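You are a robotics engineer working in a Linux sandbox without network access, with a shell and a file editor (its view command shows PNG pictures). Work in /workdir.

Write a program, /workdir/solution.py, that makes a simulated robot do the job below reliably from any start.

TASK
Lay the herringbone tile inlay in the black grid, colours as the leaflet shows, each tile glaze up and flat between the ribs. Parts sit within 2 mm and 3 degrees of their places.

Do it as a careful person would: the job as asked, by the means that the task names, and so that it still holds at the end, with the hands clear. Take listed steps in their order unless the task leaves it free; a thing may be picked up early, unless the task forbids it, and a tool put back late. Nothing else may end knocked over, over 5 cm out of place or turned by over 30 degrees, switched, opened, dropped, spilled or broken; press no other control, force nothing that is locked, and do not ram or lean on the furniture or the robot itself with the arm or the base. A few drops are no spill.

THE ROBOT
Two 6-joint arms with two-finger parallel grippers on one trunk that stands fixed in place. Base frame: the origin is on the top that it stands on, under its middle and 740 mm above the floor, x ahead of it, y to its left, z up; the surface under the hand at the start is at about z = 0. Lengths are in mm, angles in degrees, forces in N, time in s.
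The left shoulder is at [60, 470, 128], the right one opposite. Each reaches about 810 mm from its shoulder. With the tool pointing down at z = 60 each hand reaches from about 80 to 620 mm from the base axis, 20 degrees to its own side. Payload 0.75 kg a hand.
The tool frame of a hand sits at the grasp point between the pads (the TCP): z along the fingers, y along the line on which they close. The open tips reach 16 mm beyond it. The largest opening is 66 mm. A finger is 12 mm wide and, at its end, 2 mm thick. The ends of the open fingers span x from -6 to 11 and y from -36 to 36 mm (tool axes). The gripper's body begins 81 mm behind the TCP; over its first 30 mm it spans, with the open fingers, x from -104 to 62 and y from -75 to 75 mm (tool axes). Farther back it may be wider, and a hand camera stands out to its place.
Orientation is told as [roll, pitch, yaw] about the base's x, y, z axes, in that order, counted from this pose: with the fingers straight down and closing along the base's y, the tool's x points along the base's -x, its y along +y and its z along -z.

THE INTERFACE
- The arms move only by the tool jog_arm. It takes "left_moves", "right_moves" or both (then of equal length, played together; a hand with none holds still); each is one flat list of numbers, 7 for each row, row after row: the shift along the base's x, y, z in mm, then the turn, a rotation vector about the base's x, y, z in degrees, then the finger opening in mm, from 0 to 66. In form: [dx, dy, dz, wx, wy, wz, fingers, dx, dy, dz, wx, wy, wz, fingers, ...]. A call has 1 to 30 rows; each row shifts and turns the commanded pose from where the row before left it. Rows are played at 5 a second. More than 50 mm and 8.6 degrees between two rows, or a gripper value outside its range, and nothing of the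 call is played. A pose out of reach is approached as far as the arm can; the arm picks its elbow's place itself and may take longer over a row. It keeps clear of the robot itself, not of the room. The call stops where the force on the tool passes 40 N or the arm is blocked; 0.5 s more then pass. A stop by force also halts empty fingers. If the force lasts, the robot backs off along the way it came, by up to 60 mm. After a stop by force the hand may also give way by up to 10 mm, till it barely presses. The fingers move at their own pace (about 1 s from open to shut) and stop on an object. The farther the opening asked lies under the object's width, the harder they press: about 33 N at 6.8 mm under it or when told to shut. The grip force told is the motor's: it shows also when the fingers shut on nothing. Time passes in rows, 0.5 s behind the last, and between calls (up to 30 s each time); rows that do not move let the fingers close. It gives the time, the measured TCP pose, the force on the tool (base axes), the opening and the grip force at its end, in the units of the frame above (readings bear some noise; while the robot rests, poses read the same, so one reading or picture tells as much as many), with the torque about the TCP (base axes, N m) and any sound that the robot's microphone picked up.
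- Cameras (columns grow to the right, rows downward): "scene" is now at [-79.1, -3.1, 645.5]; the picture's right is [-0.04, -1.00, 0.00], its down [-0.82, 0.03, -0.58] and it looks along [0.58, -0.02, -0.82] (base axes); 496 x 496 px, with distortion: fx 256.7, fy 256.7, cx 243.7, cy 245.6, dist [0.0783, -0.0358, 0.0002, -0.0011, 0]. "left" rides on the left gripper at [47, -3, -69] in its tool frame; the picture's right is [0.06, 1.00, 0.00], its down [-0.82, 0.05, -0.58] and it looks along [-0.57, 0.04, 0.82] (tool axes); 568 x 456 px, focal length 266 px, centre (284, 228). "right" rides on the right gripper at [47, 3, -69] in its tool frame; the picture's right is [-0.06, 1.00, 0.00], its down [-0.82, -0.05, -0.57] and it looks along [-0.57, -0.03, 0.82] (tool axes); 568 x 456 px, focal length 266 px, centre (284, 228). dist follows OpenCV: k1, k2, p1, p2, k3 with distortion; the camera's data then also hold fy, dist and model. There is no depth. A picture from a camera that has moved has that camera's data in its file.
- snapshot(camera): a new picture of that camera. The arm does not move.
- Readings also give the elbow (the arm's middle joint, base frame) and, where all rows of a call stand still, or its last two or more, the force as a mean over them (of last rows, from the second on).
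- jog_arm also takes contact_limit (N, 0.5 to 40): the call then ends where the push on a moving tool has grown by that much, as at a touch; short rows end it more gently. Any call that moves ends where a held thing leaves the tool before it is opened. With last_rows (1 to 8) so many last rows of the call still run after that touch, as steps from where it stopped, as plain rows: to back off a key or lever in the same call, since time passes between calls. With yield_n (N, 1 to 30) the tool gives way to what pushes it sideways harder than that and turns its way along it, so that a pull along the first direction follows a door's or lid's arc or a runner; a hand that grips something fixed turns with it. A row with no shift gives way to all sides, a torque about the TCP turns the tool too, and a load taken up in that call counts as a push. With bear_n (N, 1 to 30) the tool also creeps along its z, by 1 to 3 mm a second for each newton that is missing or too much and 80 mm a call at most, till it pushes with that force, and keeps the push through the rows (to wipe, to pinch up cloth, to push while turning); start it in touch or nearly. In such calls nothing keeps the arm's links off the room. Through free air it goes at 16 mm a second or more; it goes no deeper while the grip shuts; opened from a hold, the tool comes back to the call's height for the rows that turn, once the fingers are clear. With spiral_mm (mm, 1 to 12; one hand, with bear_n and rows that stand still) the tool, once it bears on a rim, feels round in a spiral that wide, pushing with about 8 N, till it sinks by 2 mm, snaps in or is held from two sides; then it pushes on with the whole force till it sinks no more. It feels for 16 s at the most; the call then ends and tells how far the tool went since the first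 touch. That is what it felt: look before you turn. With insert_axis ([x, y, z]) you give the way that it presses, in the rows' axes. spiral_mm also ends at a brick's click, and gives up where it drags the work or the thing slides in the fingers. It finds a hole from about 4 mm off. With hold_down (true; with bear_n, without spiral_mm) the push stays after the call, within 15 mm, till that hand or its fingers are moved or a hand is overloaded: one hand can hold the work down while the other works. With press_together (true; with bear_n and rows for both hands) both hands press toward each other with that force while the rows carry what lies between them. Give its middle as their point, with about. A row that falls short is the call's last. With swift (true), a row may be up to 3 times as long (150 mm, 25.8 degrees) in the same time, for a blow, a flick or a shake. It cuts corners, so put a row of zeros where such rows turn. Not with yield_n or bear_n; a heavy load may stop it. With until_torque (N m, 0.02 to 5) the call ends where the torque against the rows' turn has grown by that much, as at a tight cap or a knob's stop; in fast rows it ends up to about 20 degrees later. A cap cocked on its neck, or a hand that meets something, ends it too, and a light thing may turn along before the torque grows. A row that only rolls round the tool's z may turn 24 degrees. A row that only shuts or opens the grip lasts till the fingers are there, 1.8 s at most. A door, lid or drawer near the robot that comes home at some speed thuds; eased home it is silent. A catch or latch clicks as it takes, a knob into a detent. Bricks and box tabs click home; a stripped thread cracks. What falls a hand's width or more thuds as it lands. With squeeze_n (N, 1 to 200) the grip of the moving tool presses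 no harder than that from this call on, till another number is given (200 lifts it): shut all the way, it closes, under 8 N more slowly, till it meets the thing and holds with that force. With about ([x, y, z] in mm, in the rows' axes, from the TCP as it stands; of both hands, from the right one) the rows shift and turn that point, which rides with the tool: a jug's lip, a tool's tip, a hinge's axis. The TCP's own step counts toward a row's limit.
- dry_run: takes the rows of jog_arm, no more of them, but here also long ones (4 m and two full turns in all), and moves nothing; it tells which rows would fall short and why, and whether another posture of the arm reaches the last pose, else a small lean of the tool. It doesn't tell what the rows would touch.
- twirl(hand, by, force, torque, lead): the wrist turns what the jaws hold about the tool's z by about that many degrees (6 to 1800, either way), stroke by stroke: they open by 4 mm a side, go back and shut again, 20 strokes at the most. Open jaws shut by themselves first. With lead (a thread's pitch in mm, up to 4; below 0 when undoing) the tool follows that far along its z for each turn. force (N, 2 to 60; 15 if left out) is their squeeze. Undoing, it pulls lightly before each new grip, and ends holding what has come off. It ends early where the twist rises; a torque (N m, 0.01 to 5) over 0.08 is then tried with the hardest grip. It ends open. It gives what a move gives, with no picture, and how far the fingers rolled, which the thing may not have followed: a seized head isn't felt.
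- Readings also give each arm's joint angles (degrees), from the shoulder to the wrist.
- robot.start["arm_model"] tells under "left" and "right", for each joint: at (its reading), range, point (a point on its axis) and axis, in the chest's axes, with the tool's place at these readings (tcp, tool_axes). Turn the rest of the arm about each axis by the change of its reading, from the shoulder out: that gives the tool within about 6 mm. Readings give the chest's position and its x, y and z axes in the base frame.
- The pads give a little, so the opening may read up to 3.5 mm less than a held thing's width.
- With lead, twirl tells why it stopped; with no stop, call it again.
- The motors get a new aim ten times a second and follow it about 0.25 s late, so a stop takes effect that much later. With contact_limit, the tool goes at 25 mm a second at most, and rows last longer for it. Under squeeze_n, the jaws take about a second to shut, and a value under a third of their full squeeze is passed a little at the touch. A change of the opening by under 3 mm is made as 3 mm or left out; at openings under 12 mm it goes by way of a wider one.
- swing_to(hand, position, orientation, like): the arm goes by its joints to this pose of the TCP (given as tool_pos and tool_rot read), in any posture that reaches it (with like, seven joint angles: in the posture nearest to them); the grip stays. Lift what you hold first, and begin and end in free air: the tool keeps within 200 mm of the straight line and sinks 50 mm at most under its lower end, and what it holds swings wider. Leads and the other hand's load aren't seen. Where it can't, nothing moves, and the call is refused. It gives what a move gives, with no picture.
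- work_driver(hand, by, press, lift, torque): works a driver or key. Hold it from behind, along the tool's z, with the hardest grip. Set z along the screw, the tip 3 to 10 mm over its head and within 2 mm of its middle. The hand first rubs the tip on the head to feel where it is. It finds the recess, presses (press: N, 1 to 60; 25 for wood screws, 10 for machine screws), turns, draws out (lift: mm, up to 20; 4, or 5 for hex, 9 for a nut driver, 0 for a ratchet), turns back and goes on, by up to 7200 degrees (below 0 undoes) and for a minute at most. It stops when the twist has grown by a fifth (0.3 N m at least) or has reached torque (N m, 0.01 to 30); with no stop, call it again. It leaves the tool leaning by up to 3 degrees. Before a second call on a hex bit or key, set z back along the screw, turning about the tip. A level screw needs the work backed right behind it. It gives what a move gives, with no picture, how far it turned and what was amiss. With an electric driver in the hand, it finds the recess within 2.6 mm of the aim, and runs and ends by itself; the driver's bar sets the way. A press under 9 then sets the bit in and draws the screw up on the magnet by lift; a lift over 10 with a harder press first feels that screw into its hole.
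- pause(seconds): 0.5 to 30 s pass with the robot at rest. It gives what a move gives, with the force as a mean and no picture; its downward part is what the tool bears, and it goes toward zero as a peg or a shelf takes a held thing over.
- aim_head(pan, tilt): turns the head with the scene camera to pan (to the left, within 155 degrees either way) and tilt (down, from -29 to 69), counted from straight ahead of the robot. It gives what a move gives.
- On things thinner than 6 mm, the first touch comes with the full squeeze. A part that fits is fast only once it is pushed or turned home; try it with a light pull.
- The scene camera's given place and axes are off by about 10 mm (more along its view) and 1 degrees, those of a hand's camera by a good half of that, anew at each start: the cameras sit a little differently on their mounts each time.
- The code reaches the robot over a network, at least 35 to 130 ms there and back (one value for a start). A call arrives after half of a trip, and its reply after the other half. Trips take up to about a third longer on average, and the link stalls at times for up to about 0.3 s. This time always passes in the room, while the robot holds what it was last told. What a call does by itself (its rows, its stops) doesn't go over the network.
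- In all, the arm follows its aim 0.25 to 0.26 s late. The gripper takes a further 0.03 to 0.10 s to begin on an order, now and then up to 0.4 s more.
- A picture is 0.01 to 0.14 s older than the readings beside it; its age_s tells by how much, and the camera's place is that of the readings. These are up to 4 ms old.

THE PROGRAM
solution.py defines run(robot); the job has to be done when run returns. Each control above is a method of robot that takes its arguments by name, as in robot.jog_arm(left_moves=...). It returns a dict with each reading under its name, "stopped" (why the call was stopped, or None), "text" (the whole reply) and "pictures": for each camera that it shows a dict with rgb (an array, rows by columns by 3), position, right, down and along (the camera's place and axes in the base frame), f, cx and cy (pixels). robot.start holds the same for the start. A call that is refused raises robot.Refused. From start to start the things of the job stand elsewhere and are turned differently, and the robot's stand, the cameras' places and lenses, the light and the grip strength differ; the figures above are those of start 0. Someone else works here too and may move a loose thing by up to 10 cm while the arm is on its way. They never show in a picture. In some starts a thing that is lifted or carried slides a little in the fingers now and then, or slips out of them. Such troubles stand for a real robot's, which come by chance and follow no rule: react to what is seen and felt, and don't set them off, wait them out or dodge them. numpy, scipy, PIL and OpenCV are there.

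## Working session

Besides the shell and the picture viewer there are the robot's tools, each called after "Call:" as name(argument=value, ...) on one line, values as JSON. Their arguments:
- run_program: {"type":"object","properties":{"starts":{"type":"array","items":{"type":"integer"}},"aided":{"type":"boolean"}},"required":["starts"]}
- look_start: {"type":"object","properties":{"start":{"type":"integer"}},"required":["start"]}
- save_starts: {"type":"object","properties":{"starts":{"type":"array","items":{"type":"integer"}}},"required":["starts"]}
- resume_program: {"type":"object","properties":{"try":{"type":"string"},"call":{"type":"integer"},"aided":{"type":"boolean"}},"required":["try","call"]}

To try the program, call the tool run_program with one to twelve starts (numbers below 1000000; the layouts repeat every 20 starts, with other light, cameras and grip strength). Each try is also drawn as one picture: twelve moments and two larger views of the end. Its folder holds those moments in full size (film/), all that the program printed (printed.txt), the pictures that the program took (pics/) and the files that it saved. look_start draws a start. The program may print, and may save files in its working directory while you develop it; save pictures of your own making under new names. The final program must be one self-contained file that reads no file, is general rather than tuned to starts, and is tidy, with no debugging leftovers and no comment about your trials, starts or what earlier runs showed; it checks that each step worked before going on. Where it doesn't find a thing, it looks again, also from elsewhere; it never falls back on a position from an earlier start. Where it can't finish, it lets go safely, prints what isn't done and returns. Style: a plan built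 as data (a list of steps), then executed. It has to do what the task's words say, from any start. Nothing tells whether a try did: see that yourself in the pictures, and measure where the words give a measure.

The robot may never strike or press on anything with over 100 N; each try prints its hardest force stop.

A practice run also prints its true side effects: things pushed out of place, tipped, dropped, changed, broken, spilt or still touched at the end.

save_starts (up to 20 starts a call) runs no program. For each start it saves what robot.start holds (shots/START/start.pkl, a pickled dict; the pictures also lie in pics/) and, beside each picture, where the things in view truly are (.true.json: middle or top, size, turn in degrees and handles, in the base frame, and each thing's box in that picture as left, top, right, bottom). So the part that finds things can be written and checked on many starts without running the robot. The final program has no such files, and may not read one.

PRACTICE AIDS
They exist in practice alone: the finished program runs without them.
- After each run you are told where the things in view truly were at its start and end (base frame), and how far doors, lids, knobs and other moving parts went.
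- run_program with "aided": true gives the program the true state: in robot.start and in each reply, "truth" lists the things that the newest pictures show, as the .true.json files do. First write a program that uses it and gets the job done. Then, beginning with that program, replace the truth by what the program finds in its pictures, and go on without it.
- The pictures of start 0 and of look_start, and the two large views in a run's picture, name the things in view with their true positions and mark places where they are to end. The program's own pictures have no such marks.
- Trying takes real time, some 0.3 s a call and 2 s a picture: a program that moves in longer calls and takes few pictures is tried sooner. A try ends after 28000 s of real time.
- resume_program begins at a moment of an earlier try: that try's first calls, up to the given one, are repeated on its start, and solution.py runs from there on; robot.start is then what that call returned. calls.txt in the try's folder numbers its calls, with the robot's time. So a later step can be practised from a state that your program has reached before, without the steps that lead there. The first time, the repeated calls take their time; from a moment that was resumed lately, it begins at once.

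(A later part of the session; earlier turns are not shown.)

View /workdir/dev/a.png

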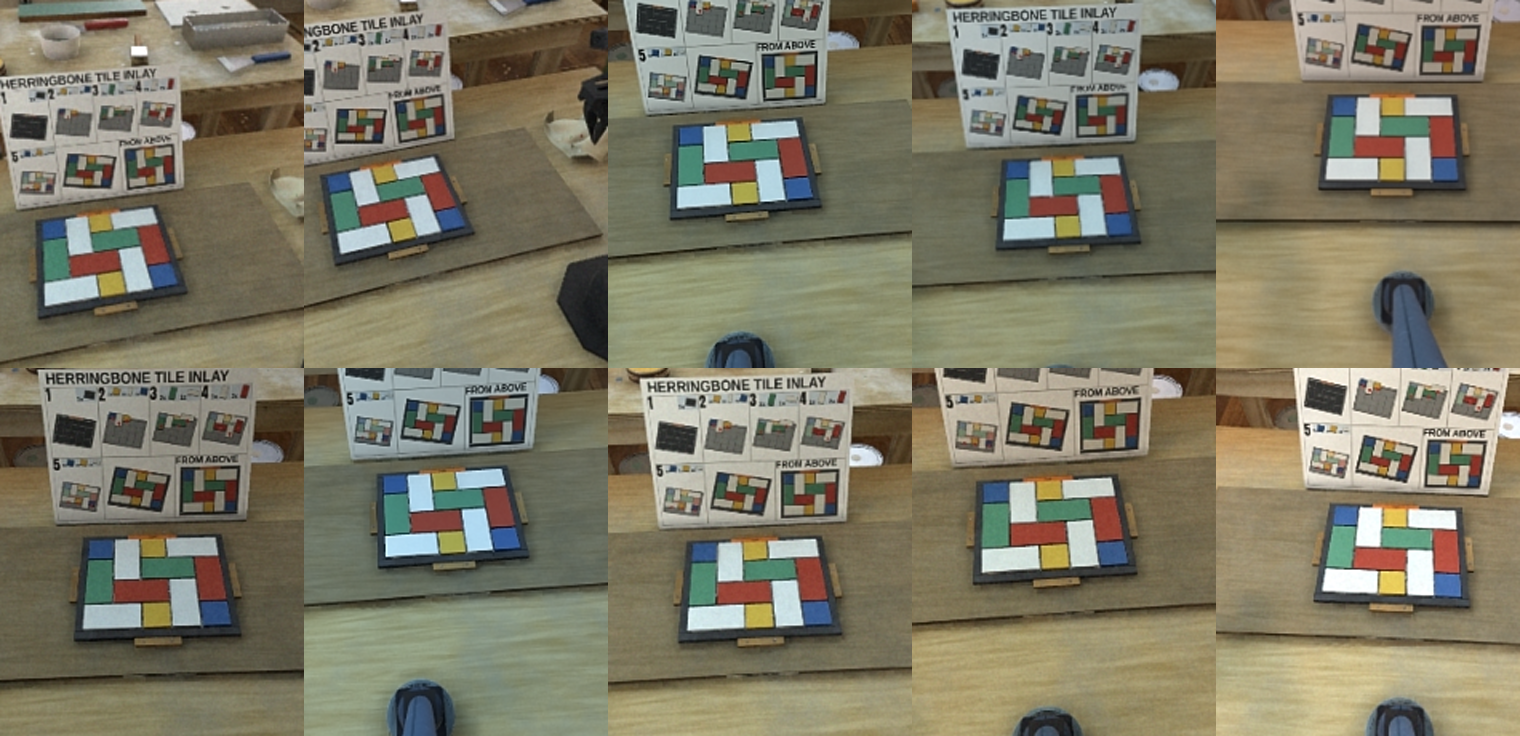

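View /workdir/runs/018_start114/film.png

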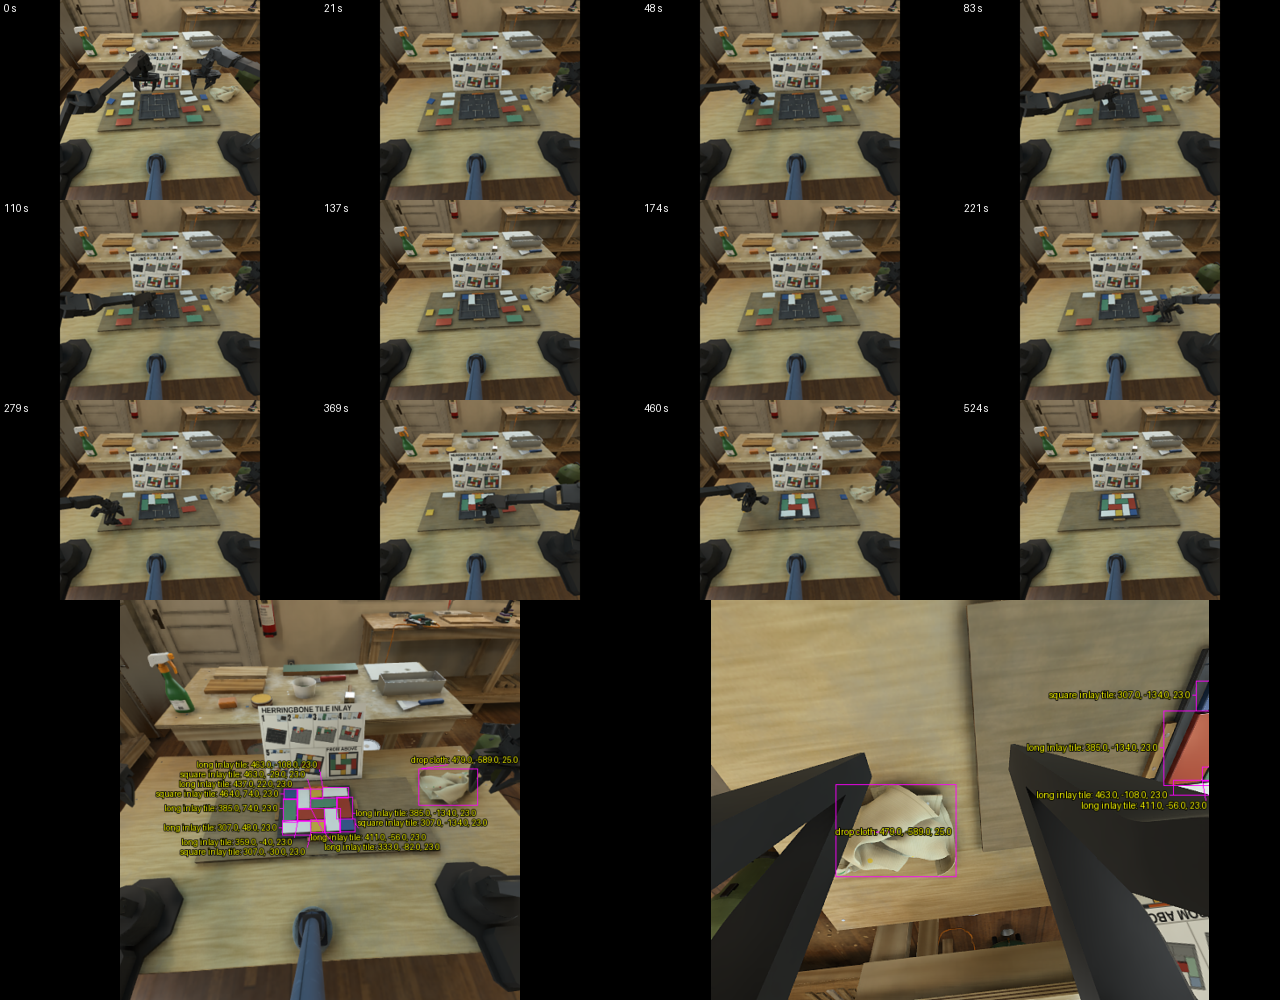

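Call:
run_program(starts=[4120,5321,6543,7764,8989,10211,31432,52656,73878,95099], aided=false)

```text
start 4120: the program ran to its end; ended at 465 s after 284 calls; force stops 0; side effects: none; picture: runs/019_start4120/film.png
truly, at the start (base frame, mm): square inlay tile middle [435.0, 322.0, 18.0], turned -90.0 degrees; long inlay tile middle [416.0, 210.0, 18.0], turned -90.0 degrees; square inlay tile middle [344.0, -376.0, 18.0], turned -5.0 degrees; long inlay tile middle [497.0, -270.0, 18.0], turned -90.0 degrees; long inlay tile middle [254.0, -270.0, 18.0], turned -90.0 degrees; long inlay tile middle [335.0, 210.0, 18.0], turned -90.0 degrees; long inlay tile middle [335.0, -270.0, 18.0], turned -90.0 degrees; long inlay tile middle [254.0, 210.0, 18.0], turned -90.0 degrees; long inlay tile middle [497.0, 210.0, 18.0], turned -90.0 degrees; long inlay tile middle [416.0, -270.0, 18.0], turned -90.0 degrees; square inlay tile middle [335.0, 322.0, 18.0], turned -90.0 degrees; square inlay tile middle [435.0, -401.0, 18.0], turned 119.0 degrees; drop cloth middle [478.0, -590.0, 25.0], its own corners [[558.0, -687.0, 7.0], [511.0, -593.0, 1.0], [560.0, -512.0, 40.0], [396.0, -586.0, 3.0]], 16% lying open; setting grid middle [385.0, -30.0, 17.0], turned -90.0 degrees; tile work board middle [375.0, -30.0, 10.0], turned -90.0 degrees; inlay leaflet middle [655.0, -30.0, 133.0], turned -90.0 degrees
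truly, at the end (base frame, mm): square inlay tile middle [463.0, 74.0, 23.0], turned -90.0 degrees; long inlay tile middle [437.0, 22.0, 23.0], turned -180.0 degrees; square inlay tile middle [462.0, -30.0, 23.0], turned 0.0 degrees; long inlay tile middle [463.0, -107.0, 23.0], turned -90.0 degrees; long inlay tile middle [411.0, -56.0, 23.0], turned -90.0 degrees; long inlay tile middle [385.0, 74.0, 23.0], turned 180.0 degrees; long inlay tile middle [385.0, -133.0, 23.0], turned 0.0 degrees; long inlay tile middle [358.0, -4.0, 23.0], turned -90.0 degrees; long inlay tile middle [307.0, 48.0, 23.0], turned -90.0 degrees; long inlay tile middle [333.0, -82.0, 23.0], turned 0.0 degrees; square inlay tile middle [307.0, -30.0, 23.0], turned 180.0 degrees; square inlay tile middle [307.0, -134.0, 23.0], turned 180.0 degrees; drop cloth middle [478.0, -590.0, 25.0], its own corners [[558.0, -687.0, 7.0], [511.0, -593.0, 1.0], [560.0, -512.0, 40.0], [396.0, -586.0, 3.0]], 16% lying open
All tiles lie flat in their pockets.

start 5321: the program ran to its end; ended at 447 s after 276 calls; force stops 0; side effects: none; picture: runs/019_start5321/film.png
truly, at the start (base frame, mm): square inlay tile middle [435.0, 322.0, 18.0], turned -90.0 degrees; long inlay tile middle [416.0, 210.0, 18.0], turned -90.0 degrees; square inlay tile middle [336.0, -398.0, 18.0], turned -90.0 degrees; long inlay tile middle [497.0, -270.0, 18.0], turned -90.0 degrees; long inlay tile middle [254.0, -270.0, 18.0], turned -90.0 degrees; long inlay tile middle [335.0, 210.0, 18.0], turned -90.0 degrees; long inlay tile middle [335.0, -270.0, 18.0], turned -90.0 degrees; long inlay tile middle [254.0, 210.0, 18.0], turned -90.0 degrees; long inlay tile middle [497.0, 210.0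, 18.0], turned -90.0 degrees; long inlay tile middle [416.0, -270.0, 18.0], turned -90.0 degrees; square inlay tile middle [335.0, 322.0, 18.0], turned -90.0 degrees; square inlay tile middle [441.0, -396.0, 18.0], turned 31.0 degrees; setting grid middle [385.0, -30.0, 17.0], turned -90.0 degrees; tile work board middle [375.0, -30.0, 10.0], turned -90.0 degrees; drop cloth middle [478.0, -590.0, 25.0], its own corners [[558.0, -687.0, 7.0], [511.0, -593.0, 1.0], [560.0, -512.0, 40.0], [396.0, -586.0, 3.0]], 16% lying open; inlay leaflet middle [662.0, -31.0, 133.0], turned -90.0 degrees
truly, at the end (base frame, mm): square inlay tile middle [462.0, 74.0, 23.0], turned -90.0 degrees; long inlay tile middle [437.0, 21.0, 23.0], turned -180.0 degrees; square inlay tile middle [463.0, -30.0, 23.0], turned -90.0 degrees; long inlay tile middle [463.0, -108.0, 23.0], turned -90.0 degrees; long inlay tile middle [411.0, -56.0, 23.0], turned -90.0 degrees; long inlay tile middle [385.0, 74.0, 23.0], turned -180.0 degrees; long inlay tile middle [385.0, -134.0, 23.0], turned 0.0 degrees; long inlay tile middle [359.0, -4.0, 23.0], turned -90.0 degrees; long inlay tile middle [307.0, 47.0, 23.0], turned -90.0 degrees; long inlay tile middle [333.0, -82.0, 23.0], turned 0.0 degrees; square inlay tile middle [307.0, -30.0, 23.0], turned -90.0 degrees; square inlay tile middle [307.0, -135.0, 23.0], turned 90.0 degrees; drop cloth middle [478.0, -590.0, 25.0], its own corners [[558.0, -687.0, 7.0], [511.0, -593.0, 1.0], [560.0, -512.0, 40.0], [396.0, -586.0, 3.0]], 16% lying open
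All tiles lie flat in their pockets.

start 6543: the program ran to its end; ended at 458 s after 272 calls; force stops 0; side effects: none; picture: runs/019_start6543/film.png
truly, at the start (base frame, mm): square inlay tile middle [435.0, 372.0, 18.0], turned -90.0 degrees; long inlay tile middle [416.0, 260.0, 18.0], turned -90.0 degrees; square inlay tile middle [335.0, -332.0, 18.0], turned -90.0 degrees; long inlay tile middle [497.0, -220.0, 18.0], turned -90.0 degrees; long inlay tile middle [254.0, -220.0, 18.0], turned -90.0 degrees; long inlay tile middle [337.0, 250.0, 18.0], turned -102.0 degrees; long inlay tile middle [333.0, -208.0, 18.0], turned 81.0 degrees; long inlay tile middle [234.0, 252.0, 18.0], turned 17.0 degrees; long inlay tile middle [497.0, 260.0, 18.0], turned -90.0 degrees; long inlay tile middle [413.0, -204.0, 18.0], turned 84.0 degrees; square inlay tile middle [330.0, 358.0, 18.0], turned 94.0 degrees; square inlay tile middle [435.0, -332.0, 18.0], turned -90.0 degrees; setting grid middle [385.0, 20.0, 17.0], turned -90.0 degrees; tile work board middle [375.0, 20.0, 10.0], turned -90.0 degrees; inlay leaflet middle [657.0, 27.0, 133.0], turned -90.0 degrees; drop cloth middle [478.0, -540.0, 25.0], its own corners [[558.0, -637.0, 7.0], [511.0, -543.0, 1.0], [560.0, -462.0, 40.0], [396.0, -536.0, 3.0]], 16% lying open
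truly, at the end (base frame, mm): square inlay tile middle [463.0, 124.0, 23.0], turned -90.0 degrees; long inlay tile middle [307.0, 98.0, 23.0], turned -90.0 degrees; square inlay tile middle [307.0, 20.0, 23.0], turned 0.0 degrees; long inlay tile middle [463.0, -58.0, 23.0], turned -90.0 degrees; long inlay tile middle [411.0, -6.0, 23.0], turned -90.0 degrees; long inlay tile middle [385.0, 124.0, 23.0], turned 180.0 degrees; long inlay tile middle [385.0, -84.0, 23.0], turned -180.0 degrees; long inlay tile middle [359.0, 46.0, 23.0], turned 90.0 degrees; long inlay tile middle [437.0, 72.0, 23.0], turned -180.0 degrees; long inlay tile middle [333.0, -32.0, 23.0], turned 180.0 degrees; square inlay tile middle [463.0, 20.0, 23.0], turned 90.0 degrees; square inlay tile middle [307.0, -84.0, 23.0], turned 0.0 degrees; drop cloth middle [478.0, -540.0, 25.0], its own corners [[558.0, -637.0, 7.0], [511.0, -543.0, 1.0], [560.0, -462.0, 40.0], [396.0, -536.0, 3.0]], 16% lying open
All tiles lie flat in their pockets.

start 7764: the program ran to its end; ended at 444 s after 285 calls; force stops 0; side effects: none; picture: runs/019_start7764/film.png
truly, at the start (base frame, mm): square inlay tile middle [435.0, 372.0, 18.0], turned -90.0 degrees; long inlay tile middle [416.0, 260.0, 18.0], turned -90.0 degrees; square inlay tile middle [347.0, -311.0, 18.0], turned -93.0 degrees; long inlay tile middle [497.0, -220.0, 18.0], turned -90.0 degrees; long inlay tile middle [254.0, -220.0, 18.0], turned -90.0 degrees; long inlay tile middle [335.0, 260.0, 18.0], turned -90.0 degrees; long inlay tile middle [335.0, -220.0, 18.0], turned -90.0 degrees; long inlay tile middle [254.0, 260.0, 18.0], turned -90.0 degrees; long inlay tile middle [509.0, 266.0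, 18.0], turned -89.0 degrees; long inlay tile middle [416.0, -220.0, 18.0], turned -90.0 degrees; square inlay tile middle [320.0, 381.0, 18.0], turned -67.0 degrees; square inlay tile middle [435.0, -332.0, 18.0], turned -90.0 degrees; setting grid middle [385.0, 20.0, 17.0], turned -90.0 degrees; tile work board middle [375.0, 20.0, 10.0], turned -90.0 degrees; inlay leaflet middle [665.0, 60.0, 133.0], turned -90.0 degrees
truly, at the end (base frame, mm): square inlay tile middle [463.0, 125.0, 23.0], turned -90.0 degrees; long inlay tile middle [307.0, 98.0, 23.0], turned -90.0 degrees; square inlay tile middle [307.0, 20.0, 23.0], turned 0.0 degrees; long inlay tile middle [463.0, -58.0, 23.0], turned -90.0 degrees; long inlay tile middle [411.0, -6.0, 23.0], turned 90.0 degrees; long inlay tile middle [385.0, 124.0, 23.0], turned -180.0 degrees; long inlay tile middle [385.0, -84.0, 23.0], turned 0.0 degrees; long inlay tile middle [359.0, 46.0, 23.0], turned -90.0 degrees; long inlay tile middle [437.0, 72.0, 23.0], turned 180.0 degrees; long inlay tile middle [333.0, -31.0, 23.0], turned 0.0 degrees; square inlay tile middle [463.0, 20.0, 23.0], turned 0.0 degrees; square inlay tile middle [307.0, -83.0, 23.0], turned -90.0 degrees; drop cloth middle [479.0, -539.0, 25.0], its own corners [[558.0, -636.0, 7.0], [511.0, -542.0, 1.0], [560.0, -462.0, 40.0], [396.0, -536.0, 3.0]], 16% lying open
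All tiles lie flat in their pockets.

start 8989: the program ran to its end; ended at 474 s after 298 calls; force stops 0; side effects: none; picture: runs/019_start8989/film.png
truly, at the start (base frame, mm): square inlay tile middle [435.0, 322.0, 18.0], turned -90.0 degrees; long inlay tile middle [416.0, 210.0, 18.0], turned -90.0 degrees; square inlay tile middle [335.0, -382.0, 18.0], turned -90.0 degrees; long inlay tile middle [497.0, -270.0, 18.0], turned -90.0 degrees; long inlay tile middle [254.0, -270.0, 18.0], turned -90.0 degrees; long inlay tile middle [335.0, 210.0, 18.0], turned -90.0 degrees; long inlay tile middle [335.0, -270.0, 18.0], turned -90.0 degrees; long inlay tile middle [236.0, 229.0, 18.0], turned -107.0 degrees; long inlay tile middle [512.0, 239.0, 18.0], turned 99.0 degrees; long inlay tile middle [416.0, -270.0, 18.0], turned -90.0 degrees; square inlay tile middle [335.0, 322.0, 18.0], turned -90.0 degrees; square inlay tile middle [452.0, -374.0, 18.0], turned -118.0 degrees; setting grid middle [385.0, -30.0, 17.0], turned -90.0 degrees; tile work board middle [375.0, -30.0, 10.0], turned -90.0 degrees; drop cloth middle [478.0, -590.0, 25.0], its own corners [[558.0, -687.0, 7.0], [511.0, -593.0, 1.0], [560.0, -512.0, 40.0], [396.0, -586.0, 3.0]], 16% lying open; inlay leaflet middle [659.0, -58.0, 133.0], turned -91.0 degrees
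truly, at the end (base frame, mm): square inlay tile middle [463.0, 73.0, 23.0], turned -90.0 degrees; long inlay tile middle [437.0, 21.0, 23.0], turned 180.0 degrees; square inlay tile middle [463.0, -31.0, 23.0], turned -90.0 degrees; long inlay tile middle [463.0, -108.0, 23.0], turned -90.0 degrees; long inlay tile middle [411.0, -56.0, 23.0], turned -90.0 degrees; long inlay tile middle [385.0, 74.0, 23.0], turned -180.0 degrees; long inlay tile middle [385.0, -134.0, 23.0], turned 180.0 degrees; long inlay tile middle [360.0, -5.0, 23.0], turned -90.0 degrees; long inlay tile middle [308.0, 48.0, 23.0], turned 90.0 degrees; long inlay tile middle [333.0, -82.0, 23.0], turned 0.0 degrees; square inlay tile middle [307.0, -30.0, 23.0], turned -180.0 degrees; square inlay tile middle [307.0, -134.0, 23.0], turned -90.0 degrees; drop cloth middle [478.0, -590.0, 25.0], its own corners [[558.0, -687.0, 7.0], [511.0, -593.0, 1.0], [560.0, -512.0, 40.0], [396.0, -586.0, 3.0]], 16% lying open
All tiles lie flat in their pockets.

start 10211: the program ran to its end; ended at 436 s after 269 calls; force stops 0; side effects: none; picture: runs/019_start10211/film.png
truly, at the start (base frame, mm): square inlay tile middle [435.0, 322.0, 18.0], turned -90.0 degrees; long inlay tile middle [416.0, 210.0, 18.0], turned -90.0 degrees; square inlay tile middle [335.0, -382.0, 18.0], turned -90.0 degrees; long inlay tile middle [497.0, -270.0, 18.0], turned -90.0 degrees; long inlay tile middle [254.0, -270.0, 18.0], turned -90.0 degrees; long inlay tile middle [335.0, 210.0, 18.0], turned -90.0 degrees; long inlay tile middle [335.0, -270.0, 18.0], turned -90.0 degrees; long inlay tile middle [254.0, 210.0, 18.0], turned -90.0 degrees; long inlay tile middle [497.0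, 210.0, 18.0], turned -90.0 degrees; long inlay tile middle [416.0, -270.0, 18.0], turned -90.0 degrees; square inlay tile middle [335.0, 322.0, 18.0], turned -90.0 degrees; square inlay tile middle [447.0, -389.0, 18.0], turned 28.0 degrees; setting grid middle [385.0, -30.0, 17.0], turned -90.0 degrees; tile work board middle [375.0, -30.0, 10.0], turned -90.0 degrees; inlay leaflet middle [660.0, -89.0, 133.0], turned -91.0 degrees; drop cloth middle [478.0, -590.0, 25.0], its own corners [[558.0, -687.0, 7.0], [511.0, -593.0, 1.0], [560.0, -512.0, 40.0], [396.0, -586.0, 3.0]], 16% lying open
truly, at the end (base frame, mm): square inlay tile middle [464.0, 74.0, 23.0], turned -90.0 degrees; long inlay tile middle [437.0, 22.0, 23.0], turned 180.0 degrees; square inlay tile middle [463.0, -30.0, 23.0], turned -91.0 degrees; long inlay tile middle [463.0, -108.0, 23.0], turned -90.0 degrees; long inlay tile middle [411.0, -56.0, 23.0], turned -90.0 degrees; long inlay tile middle [385.0, 74.0, 23.0], turned 180.0 degrees; long inlay tile middle [385.0, -134.0, 23.0], turned 0.0 degrees; long inlay tile middle [359.0, -4.0, 23.0], turned -90.0 degrees; long inlay tile middle [307.0, 48.0, 23.0], turned -90.0 degrees; long inlay tile middle [333.0, -82.0, 23.0], turned 0.0 degrees; square inlay tile middle [307.0, -30.0, 23.0], turned -89.0 degrees; square inlay tile middle [307.0, -134.0, 23.0], turned 90.0 degrees; drop cloth middle [478.0, -590.0, 25.0], its own corners [[558.0, -687.0, 7.0], [511.0, -593.0, 1.0], [560.0, -512.0, 40.0], [396.0, -586.0, 3.0]], 16% lying open
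All tiles lie flat in their pockets.

start 31432: the program ran to its end; ended at 537 s after 325 calls; force stops 0; side effects: none; picture: runs/019_start31432/film.png
truly, at the start (base frame, mm): square inlay tile middle [435.0, 322.0, 18.0], turned -90.0 degrees; long inlay tile middle [416.0, 210.0, 18.0], turned -90.0 degrees; square inlay tile middle [335.0, -382.0, 18.0], turned -90.0 degrees; long inlay tile middle [497.0, -270.0, 18.0], turned -90.0 degrees; long inlay tile middle [236.0, -286.0, 18.0], turned -173.0 degrees; long inlay tile middle [335.0, 210.0, 18.0], turned -90.0 degrees; long inlay tile middle [335.0, -270.0, 18.0], turned -90.0 degrees; long inlay tile middle [254.0, 210.0, 18.0], turned -90.0 degrees; long inlay tile middle [497.0, 210.0, 18.0], turned -90.0 degrees; long inlay tile middle [416.0, -270.0, 18.0], turned -90.0 degrees; square inlay tile middle [335.0, 322.0, 18.0], turned -90.0 degrees; square inlay tile middle [435.0, -382.0, 18.0], turned -90.0 degrees; setting grid middle [385.0, -30.0, 17.0], turned -90.0 degrees; tile work board middle [375.0, -30.0, 10.0], turned -90.0 degrees; inlay leaflet middle [655.0, -30.0, 133.0], turned -90.0 degrees; drop cloth middle [479.0, -589.0, 25.0], its own corners [[558.0, -686.0, 7.0], [511.0, -592.0, 1.0], [560.0, -512.0, 40.0], [396.0, -586.0, 3.0]], 16% lying open
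truly, at the end (base frame, mm): square inlay tile middle [463.0, 74.0, 23.0], turned -90.0 degrees; long inlay tile middle [438.0, 22.0, 23.0], turned -180.0 degrees; square inlay tile middle [463.0, -30.0, 23.0], turned -90.0 degrees; long inlay tile middle [463.0, -108.0, 23.0], turned -90.0 degrees; long inlay tile middle [411.0, -56.0, 23.0], turned 90.0 degrees; long inlay tile middle [385.0, 74.0, 23.0], turned -180.0 degrees; long inlay tile middle [386.0, -134.0, 23.0], turned 180.0 degrees; long inlay tile middle [359.0, -4.0, 23.0], turned -90.0 degrees; long inlay tile middle [307.0, 48.0, 23.0], turned -90.0 degrees; long inlay tile middle [333.0, -82.0, 23.0], turned 0.0 degrees; square inlay tile middle [308.0, -29.0, 23.0], turned -180.0 degrees; square inlay tile middle [308.0, -134.0, 23.0], turned 0.0 degrees; drop cloth middle [479.0, -589.0, 25.0], its own corners [[558.0, -686.0, 7.0], [511.0, -592.0, 1.0], [560.0, -512.0, 40.0], [396.0, -586.0, 3.0]], 16% lying open
Trouble in carry: stopped in row 14 (right hand): the held thing left the tool; the commanded pose is now the measured one
Trouble in carry: stopped in row 12 (left hand): the held thing left the tool; the commanded pose is now the measured one
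Trouble in sight: the square yellow tile is not where it was
All tiles lie flat in their pockets.

start 52656: the program ran to its end; ended at 493 s after 302 calls; force stops 0; side effects: none; picture: runs/019_start52656/film.png
truly, at the start (base frame, mm): square inlay tile middle [435.0, 322.0, 18.0], turned -90.0 degrees; long inlay tile middle [416.0, 210.0, 18.0], turned -90.0 degrees; square inlay tile middle [331.0, -396.0, 18.0], turned 75.0 degrees; long inlay tile middle [497.0, -270.0, 18.0], turned -90.0 degrees; long inlay tile middle [254.0, -270.0, 18.0], turned -90.0 degrees; long inlay tile middle [335.0, 210.0, 18.0], turned -90.0 degrees; long inlay tile middle [335.0, -270.0, 18.0], turned -90.0 degrees; long inlay tile middle [243.0, 197.0, 18.0], turned -47.0 degrees; long inlay tile middle [517.0, 239.0, 18.0], turned -153.0 degrees; long inlay tile middle [416.0, -270.0, 18.0], turned -90.0 degrees; square inlay tile middle [315.0, 332.0, 18.0], turned -114.0 degrees; square inlay tile middle [435.0, -382.0, 18.0], turned -90.0 degrees; setting grid middle [385.0, -30.0, 17.0], turned -90.0 degrees; tile work board middle [375.0, -30.0, 10.0], turned -90.0 degrees; inlay leaflet middle [660.0, -54.0, 133.0], turned -89.0 degrees
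truly, at the end (base frame, mm): square inlay tile middle [463.0, 75.0, 23.0], turned -180.0 degrees; long inlay tile middle [307.0, 48.0, 23.0], turned -90.0 degrees; square inlay tile middle [463.0, -30.0, 23.0], turned 90.0 degrees; long inlay tile middle [462.0, -107.0, 23.0], turned -90.0 degrees; long inlay tile middle [411.0, -56.0, 23.0], turned -90.0 degrees; long inlay tile middle [385.0, 74.0, 23.0], turned -180.0 degrees; long inlay tile middle [385.0, -134.0, 23.0], turned 180.0 degrees; long inlay tile middle [359.0, -4.0, 23.0], turned 90.0 degrees; long inlay tile middle [437.0, 23.0, 23.0], turned -180.0 degrees; long inlay tile middle [333.0, -81.0, 23.0], turned 0.0 degrees; square inlay tile middle [307.0, -30.0, 23.0], turned 180.0 degrees; square inlay tile middle [307.0, -134.0, 23.0], turned -90.0 degrees; drop cloth middle [479.0, -589.0, 25.0], its own corners [[558.0, -686.0, 7.0], [511.0, -592.0, 1.0], [560.0, -512.0, 40.0], [396.0, -586.0, 3.0]], 16% lying open
Trouble in pick: the fingers do not get down beside the square blue tile
All tiles lie flat in their pockets.

start 73878: the program ran to its end; ended at 448 s after 267 calls; force stops 0; side effects: none; picture: runs/019_start73878/film.png
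truly, at the start (base frame, mm): square inlay tile middle [417.0, 328.0, 18.0], turned 139.0 degrees; long inlay tile middle [416.0, 210.0, 18.0], turned -90.0 degrees; square inlay tile middle [335.0, -382.0, 18.0], turned -90.0 degrees; long inlay tile middle [497.0, -270.0, 18.0], turned -90.0 degrees; long inlay tile middle [254.0, -270.0, 18.0], turned -90.0 degrees; long inlay tile middle [335.0, 210.0, 18.0], turned -90.0 degrees; long inlay tile middle [335.0, -270.0, 18.0], turned -90.0 degrees; long inlay tile middle [254.0, 210.0, 18.0], turned -90.0 degrees; long inlay tile middle [497.0, 210.0, 18.0], turned -90.0 degrees; long inlay tile middle [416.0, -270.0, 18.0], turned -90.0 degrees; square inlay tile middle [335.0, 322.0, 18.0], turned -90.0 degrees; square inlay tile middle [427.0, -401.0, 18.0], turned 173.0 degrees; setting grid middle [385.0, -30.0, 17.0], turned -90.0 degrees; tile work board middle [375.0, -30.0, 10.0], turned -90.0 degrees; inlay leaflet middle [662.0, -45.0, 133.0], turned -90.0 degrees; drop cloth middle [478.0, -590.0, 25.0], its own corners [[558.0, -687.0, 7.0], [511.0, -593.0, 1.0], [560.0, -512.0, 40.0], [396.0, -586.0, 3.0]], 16% lying open
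truly, at the end (base frame, mm): square inlay tile middle [463.0, 74.0, 23.0], turned 90.0 degrees; long inlay tile middle [437.0, 22.0, 23.0], turned -180.0 degrees; square inlay tile middle [463.0, -30.0, 23.0], turned -90.0 degrees; long inlay tile middle [463.0, -108.0, 23.0], turned -90.0 degrees; long inlay tile middle [411.0, -56.0, 23.0], turned -90.0 degrees; long inlay tile middle [385.0, 74.0, 23.0], turned 180.0 degrees; long inlay tile middle [385.0, -134.0, 23.0], turned 0.0 degrees; long inlay tile middle [359.0, -4.0, 23.0], turned -90.0 degrees; long inlay tile middle [307.0, 48.0, 23.0], turned -90.0 degrees; long inlay tile middle [333.0, -82.0, 23.0], turned 0.0 degrees; square inlay tile middle [307.0, -30.0, 23.0], turned 180.0 degrees; square inlay tile middle [307.0, -135.0, 23.0], turned 180.0 degrees; drop cloth middle [478.0, -590.0, 25.0], its own corners [[558.0, -687.0, 7.0], [511.0, -593.0, 1.0], [560.0, -512.0, 40.0], [396.0, -586.0, 3.0]], 16% lying open
All tiles lie flat in their pockets.

start 95099: the program ran to its end; ended at 574 s after 338 calls; force stops 0; side effects: none; picture: runs/019_start95099/film.png
truly, at the start (base frame, mm): square inlay tile middle [435.0, 322.0, 18.0], turned -90.0 degrees; long inlay tile middle [416.0, 210.0, 18.0], turned -90.0 degrees; square inlay tile middle [353.0, -399.0, 18.0], turned -179.0 degrees; long inlay tile middle [497.0, -270.0, 18.0], turned -90.0 degrees; long inlay tile middle [254.0, -270.0, 18.0], turned -90.0 degrees; long inlay tile middle [335.0, 210.0, 18.0], turned -90.0 degrees; long inlay tile middle [335.0, -270.0, 18.0], turned -90.0 degrees; long inlay tile middle [254.0, 210.0, 18.0], turned -90.0 degrees; long inlay tile middle [504.0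, 244.0, 18.0], turned 96.0 degrees; long inlay tile middle [416.0, -270.0, 18.0], turned -90.0 degrees; square inlay tile middle [318.0, 335.0, 18.0], turned -6.0 degrees; square inlay tile middle [435.0, -382.0, 18.0], turned -90.0 degrees; setting grid middle [385.0, -30.0, 17.0], turned -90.0 degrees; tile work board middle [375.0, -30.0, 10.0], turned -90.0 degrees; inlay leaflet middle [659.0, -18.0, 133.0], turned -91.0 degrees
truly, at the end (base frame, mm): square inlay tile middle [463.0, 74.0, 23.0], turned -90.0 degrees; long inlay tile middle [438.0, 23.0, 23.0], turned 180.0 degrees; square inlay tile middle [463.0, -29.0, 23.0], turned 180.0 degrees; long inlay tile middle [464.0, -107.0, 23.0], turned -90.0 degrees; long inlay tile middle [411.0, -55.0, 23.0], turned -90.0 degrees; long inlay tile middle [385.0, 75.0, 23.0], turned -180.0 degrees; long inlay tile middle [385.0, -134.0, 23.0], turned -180.0 degrees; long inlay tile middle [359.0, -4.0, 23.0], turned -90.0 degrees; long inlay tile middle [307.0, 49.0, 23.0], turned 90.0 degrees; long inlay tile middle [333.0, -82.0, 23.0], turned 0.0 degrees; square inlay tile middle [307.0, -29.0, 23.0], turned -90.0 degrees; square inlay tile middle [307.0, -133.0, 23.0], turned -90.0 degrees; drop cloth middle [479.0, -589.0, 25.0], its own corners [[558.0, -686.0, 7.0], [511.0, -592.0, 1.0], [560.0, -512.0, 40.0], [396.0, -586.0, 3.0]], 16% lying open
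Trouble in sight: the long white tile is not where it was
Trouble in carry: stopped in row 6 (left hand): the held thing left the tool; the commanded pose is now the measured one
Trouble in carry: stopped in row 9 (left hand): the held thing left the tool; the commanded pose is now the measured one
Trouble in pick: stopped in row 8 (right hand): the held thing left the tool; the commanded pose is now the measured one
All tiles lie flat in their pockets.
```

```bash
cd /workdir && cmp solution.py dev/final_v1.py && echo same && ls -d runs/019* && python3 - <<'E'
import glob
from PIL import Image, ImageDraw
ds=sorted(glob.glob('runs/019_start*'))
ims=[]
for d in ds:
    fs=sorted(glob.glob(d+'/pics/*scene*.png'))
    if not fs: continue
    im=Image.open(fs[-1]).convert('RGB')
    w,h=im.size
    im=im.crop((int(w*.2),int(h*.25),int(w*.8),int(h*.75))).resize((600,500),Image.LANCZOS)
    ImageDraw.Draw(im).text((4,4),d+' '+fs[-1].split('/')[-1],fill=(255,0,0))
    ims.append(im)
M=Image.new('RGB',(600*4,500*3))
for i,im in enumerate(ims): M.paste(im,(600*(i%4),500*(i//4)))
M.save('/tmp/end019.png'); print(len(ims))
E
```

```text
same
runs/019_start10211
runs/019_start31432
runs/019_start4120
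runs/019_start52656
runs/019_start5321
runs/019_start6543
runs/019_start73878
runs/019_start7764
runs/019_start8989
runs/019_start95099
10
```

View /tmp/end019.png

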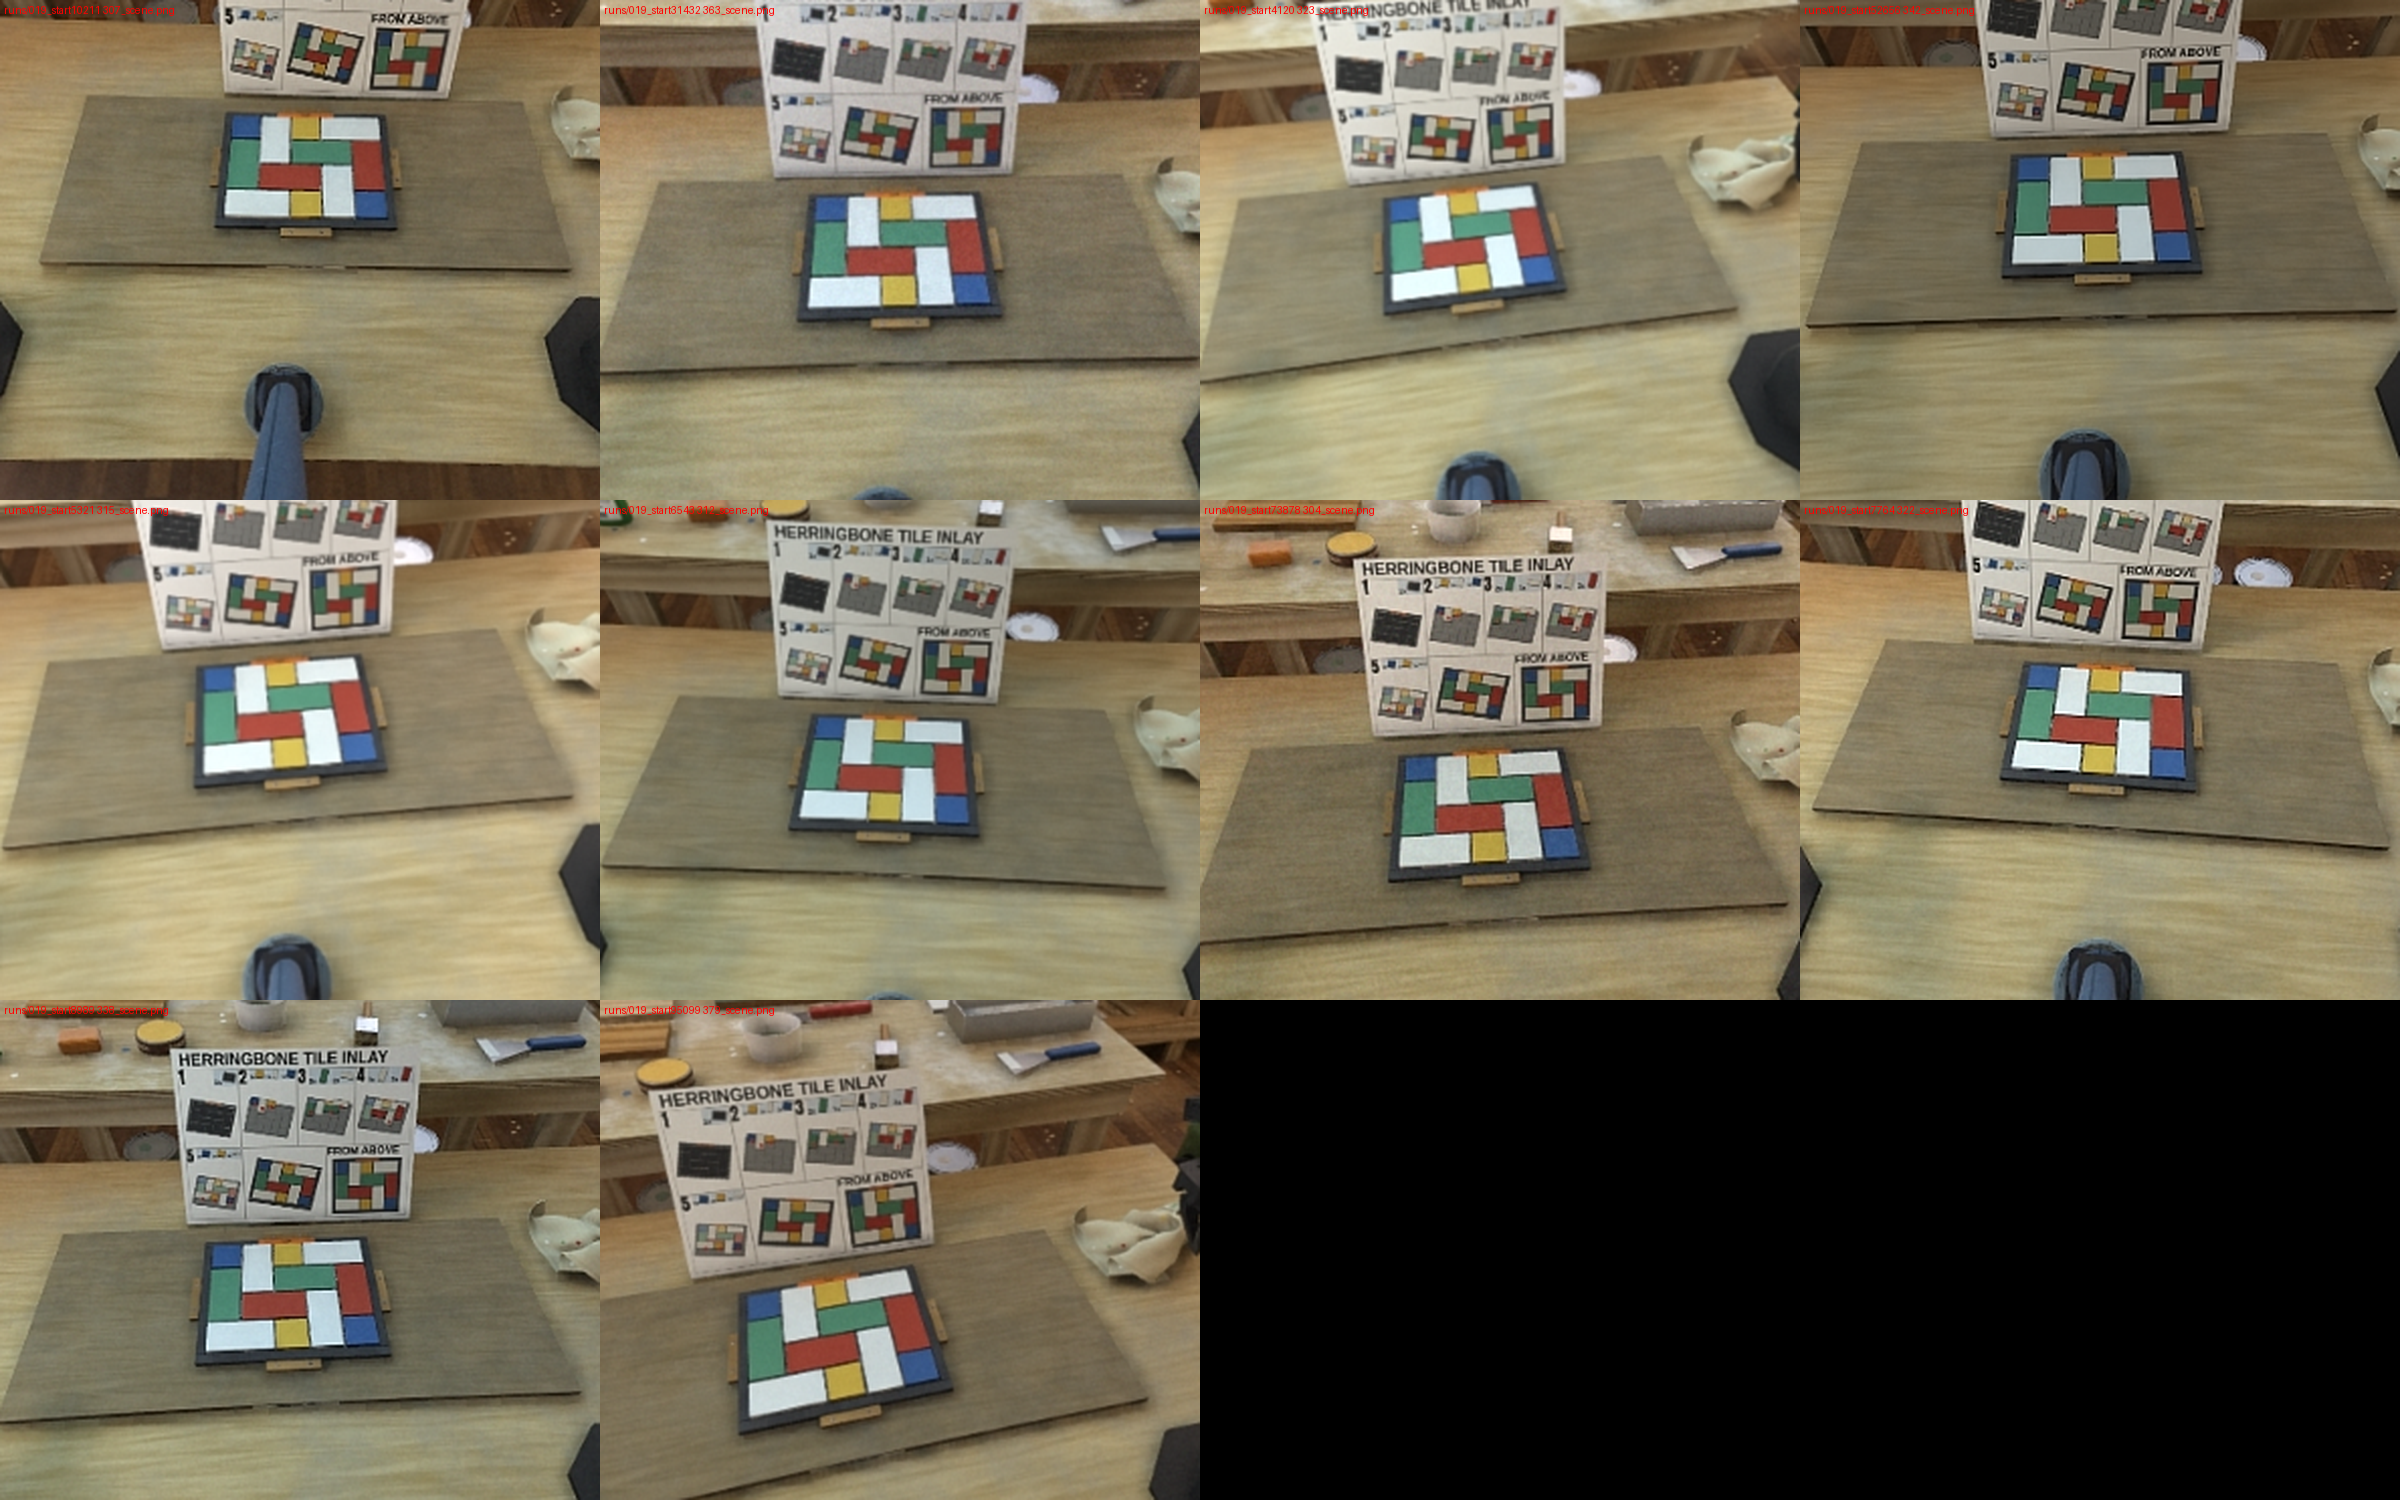

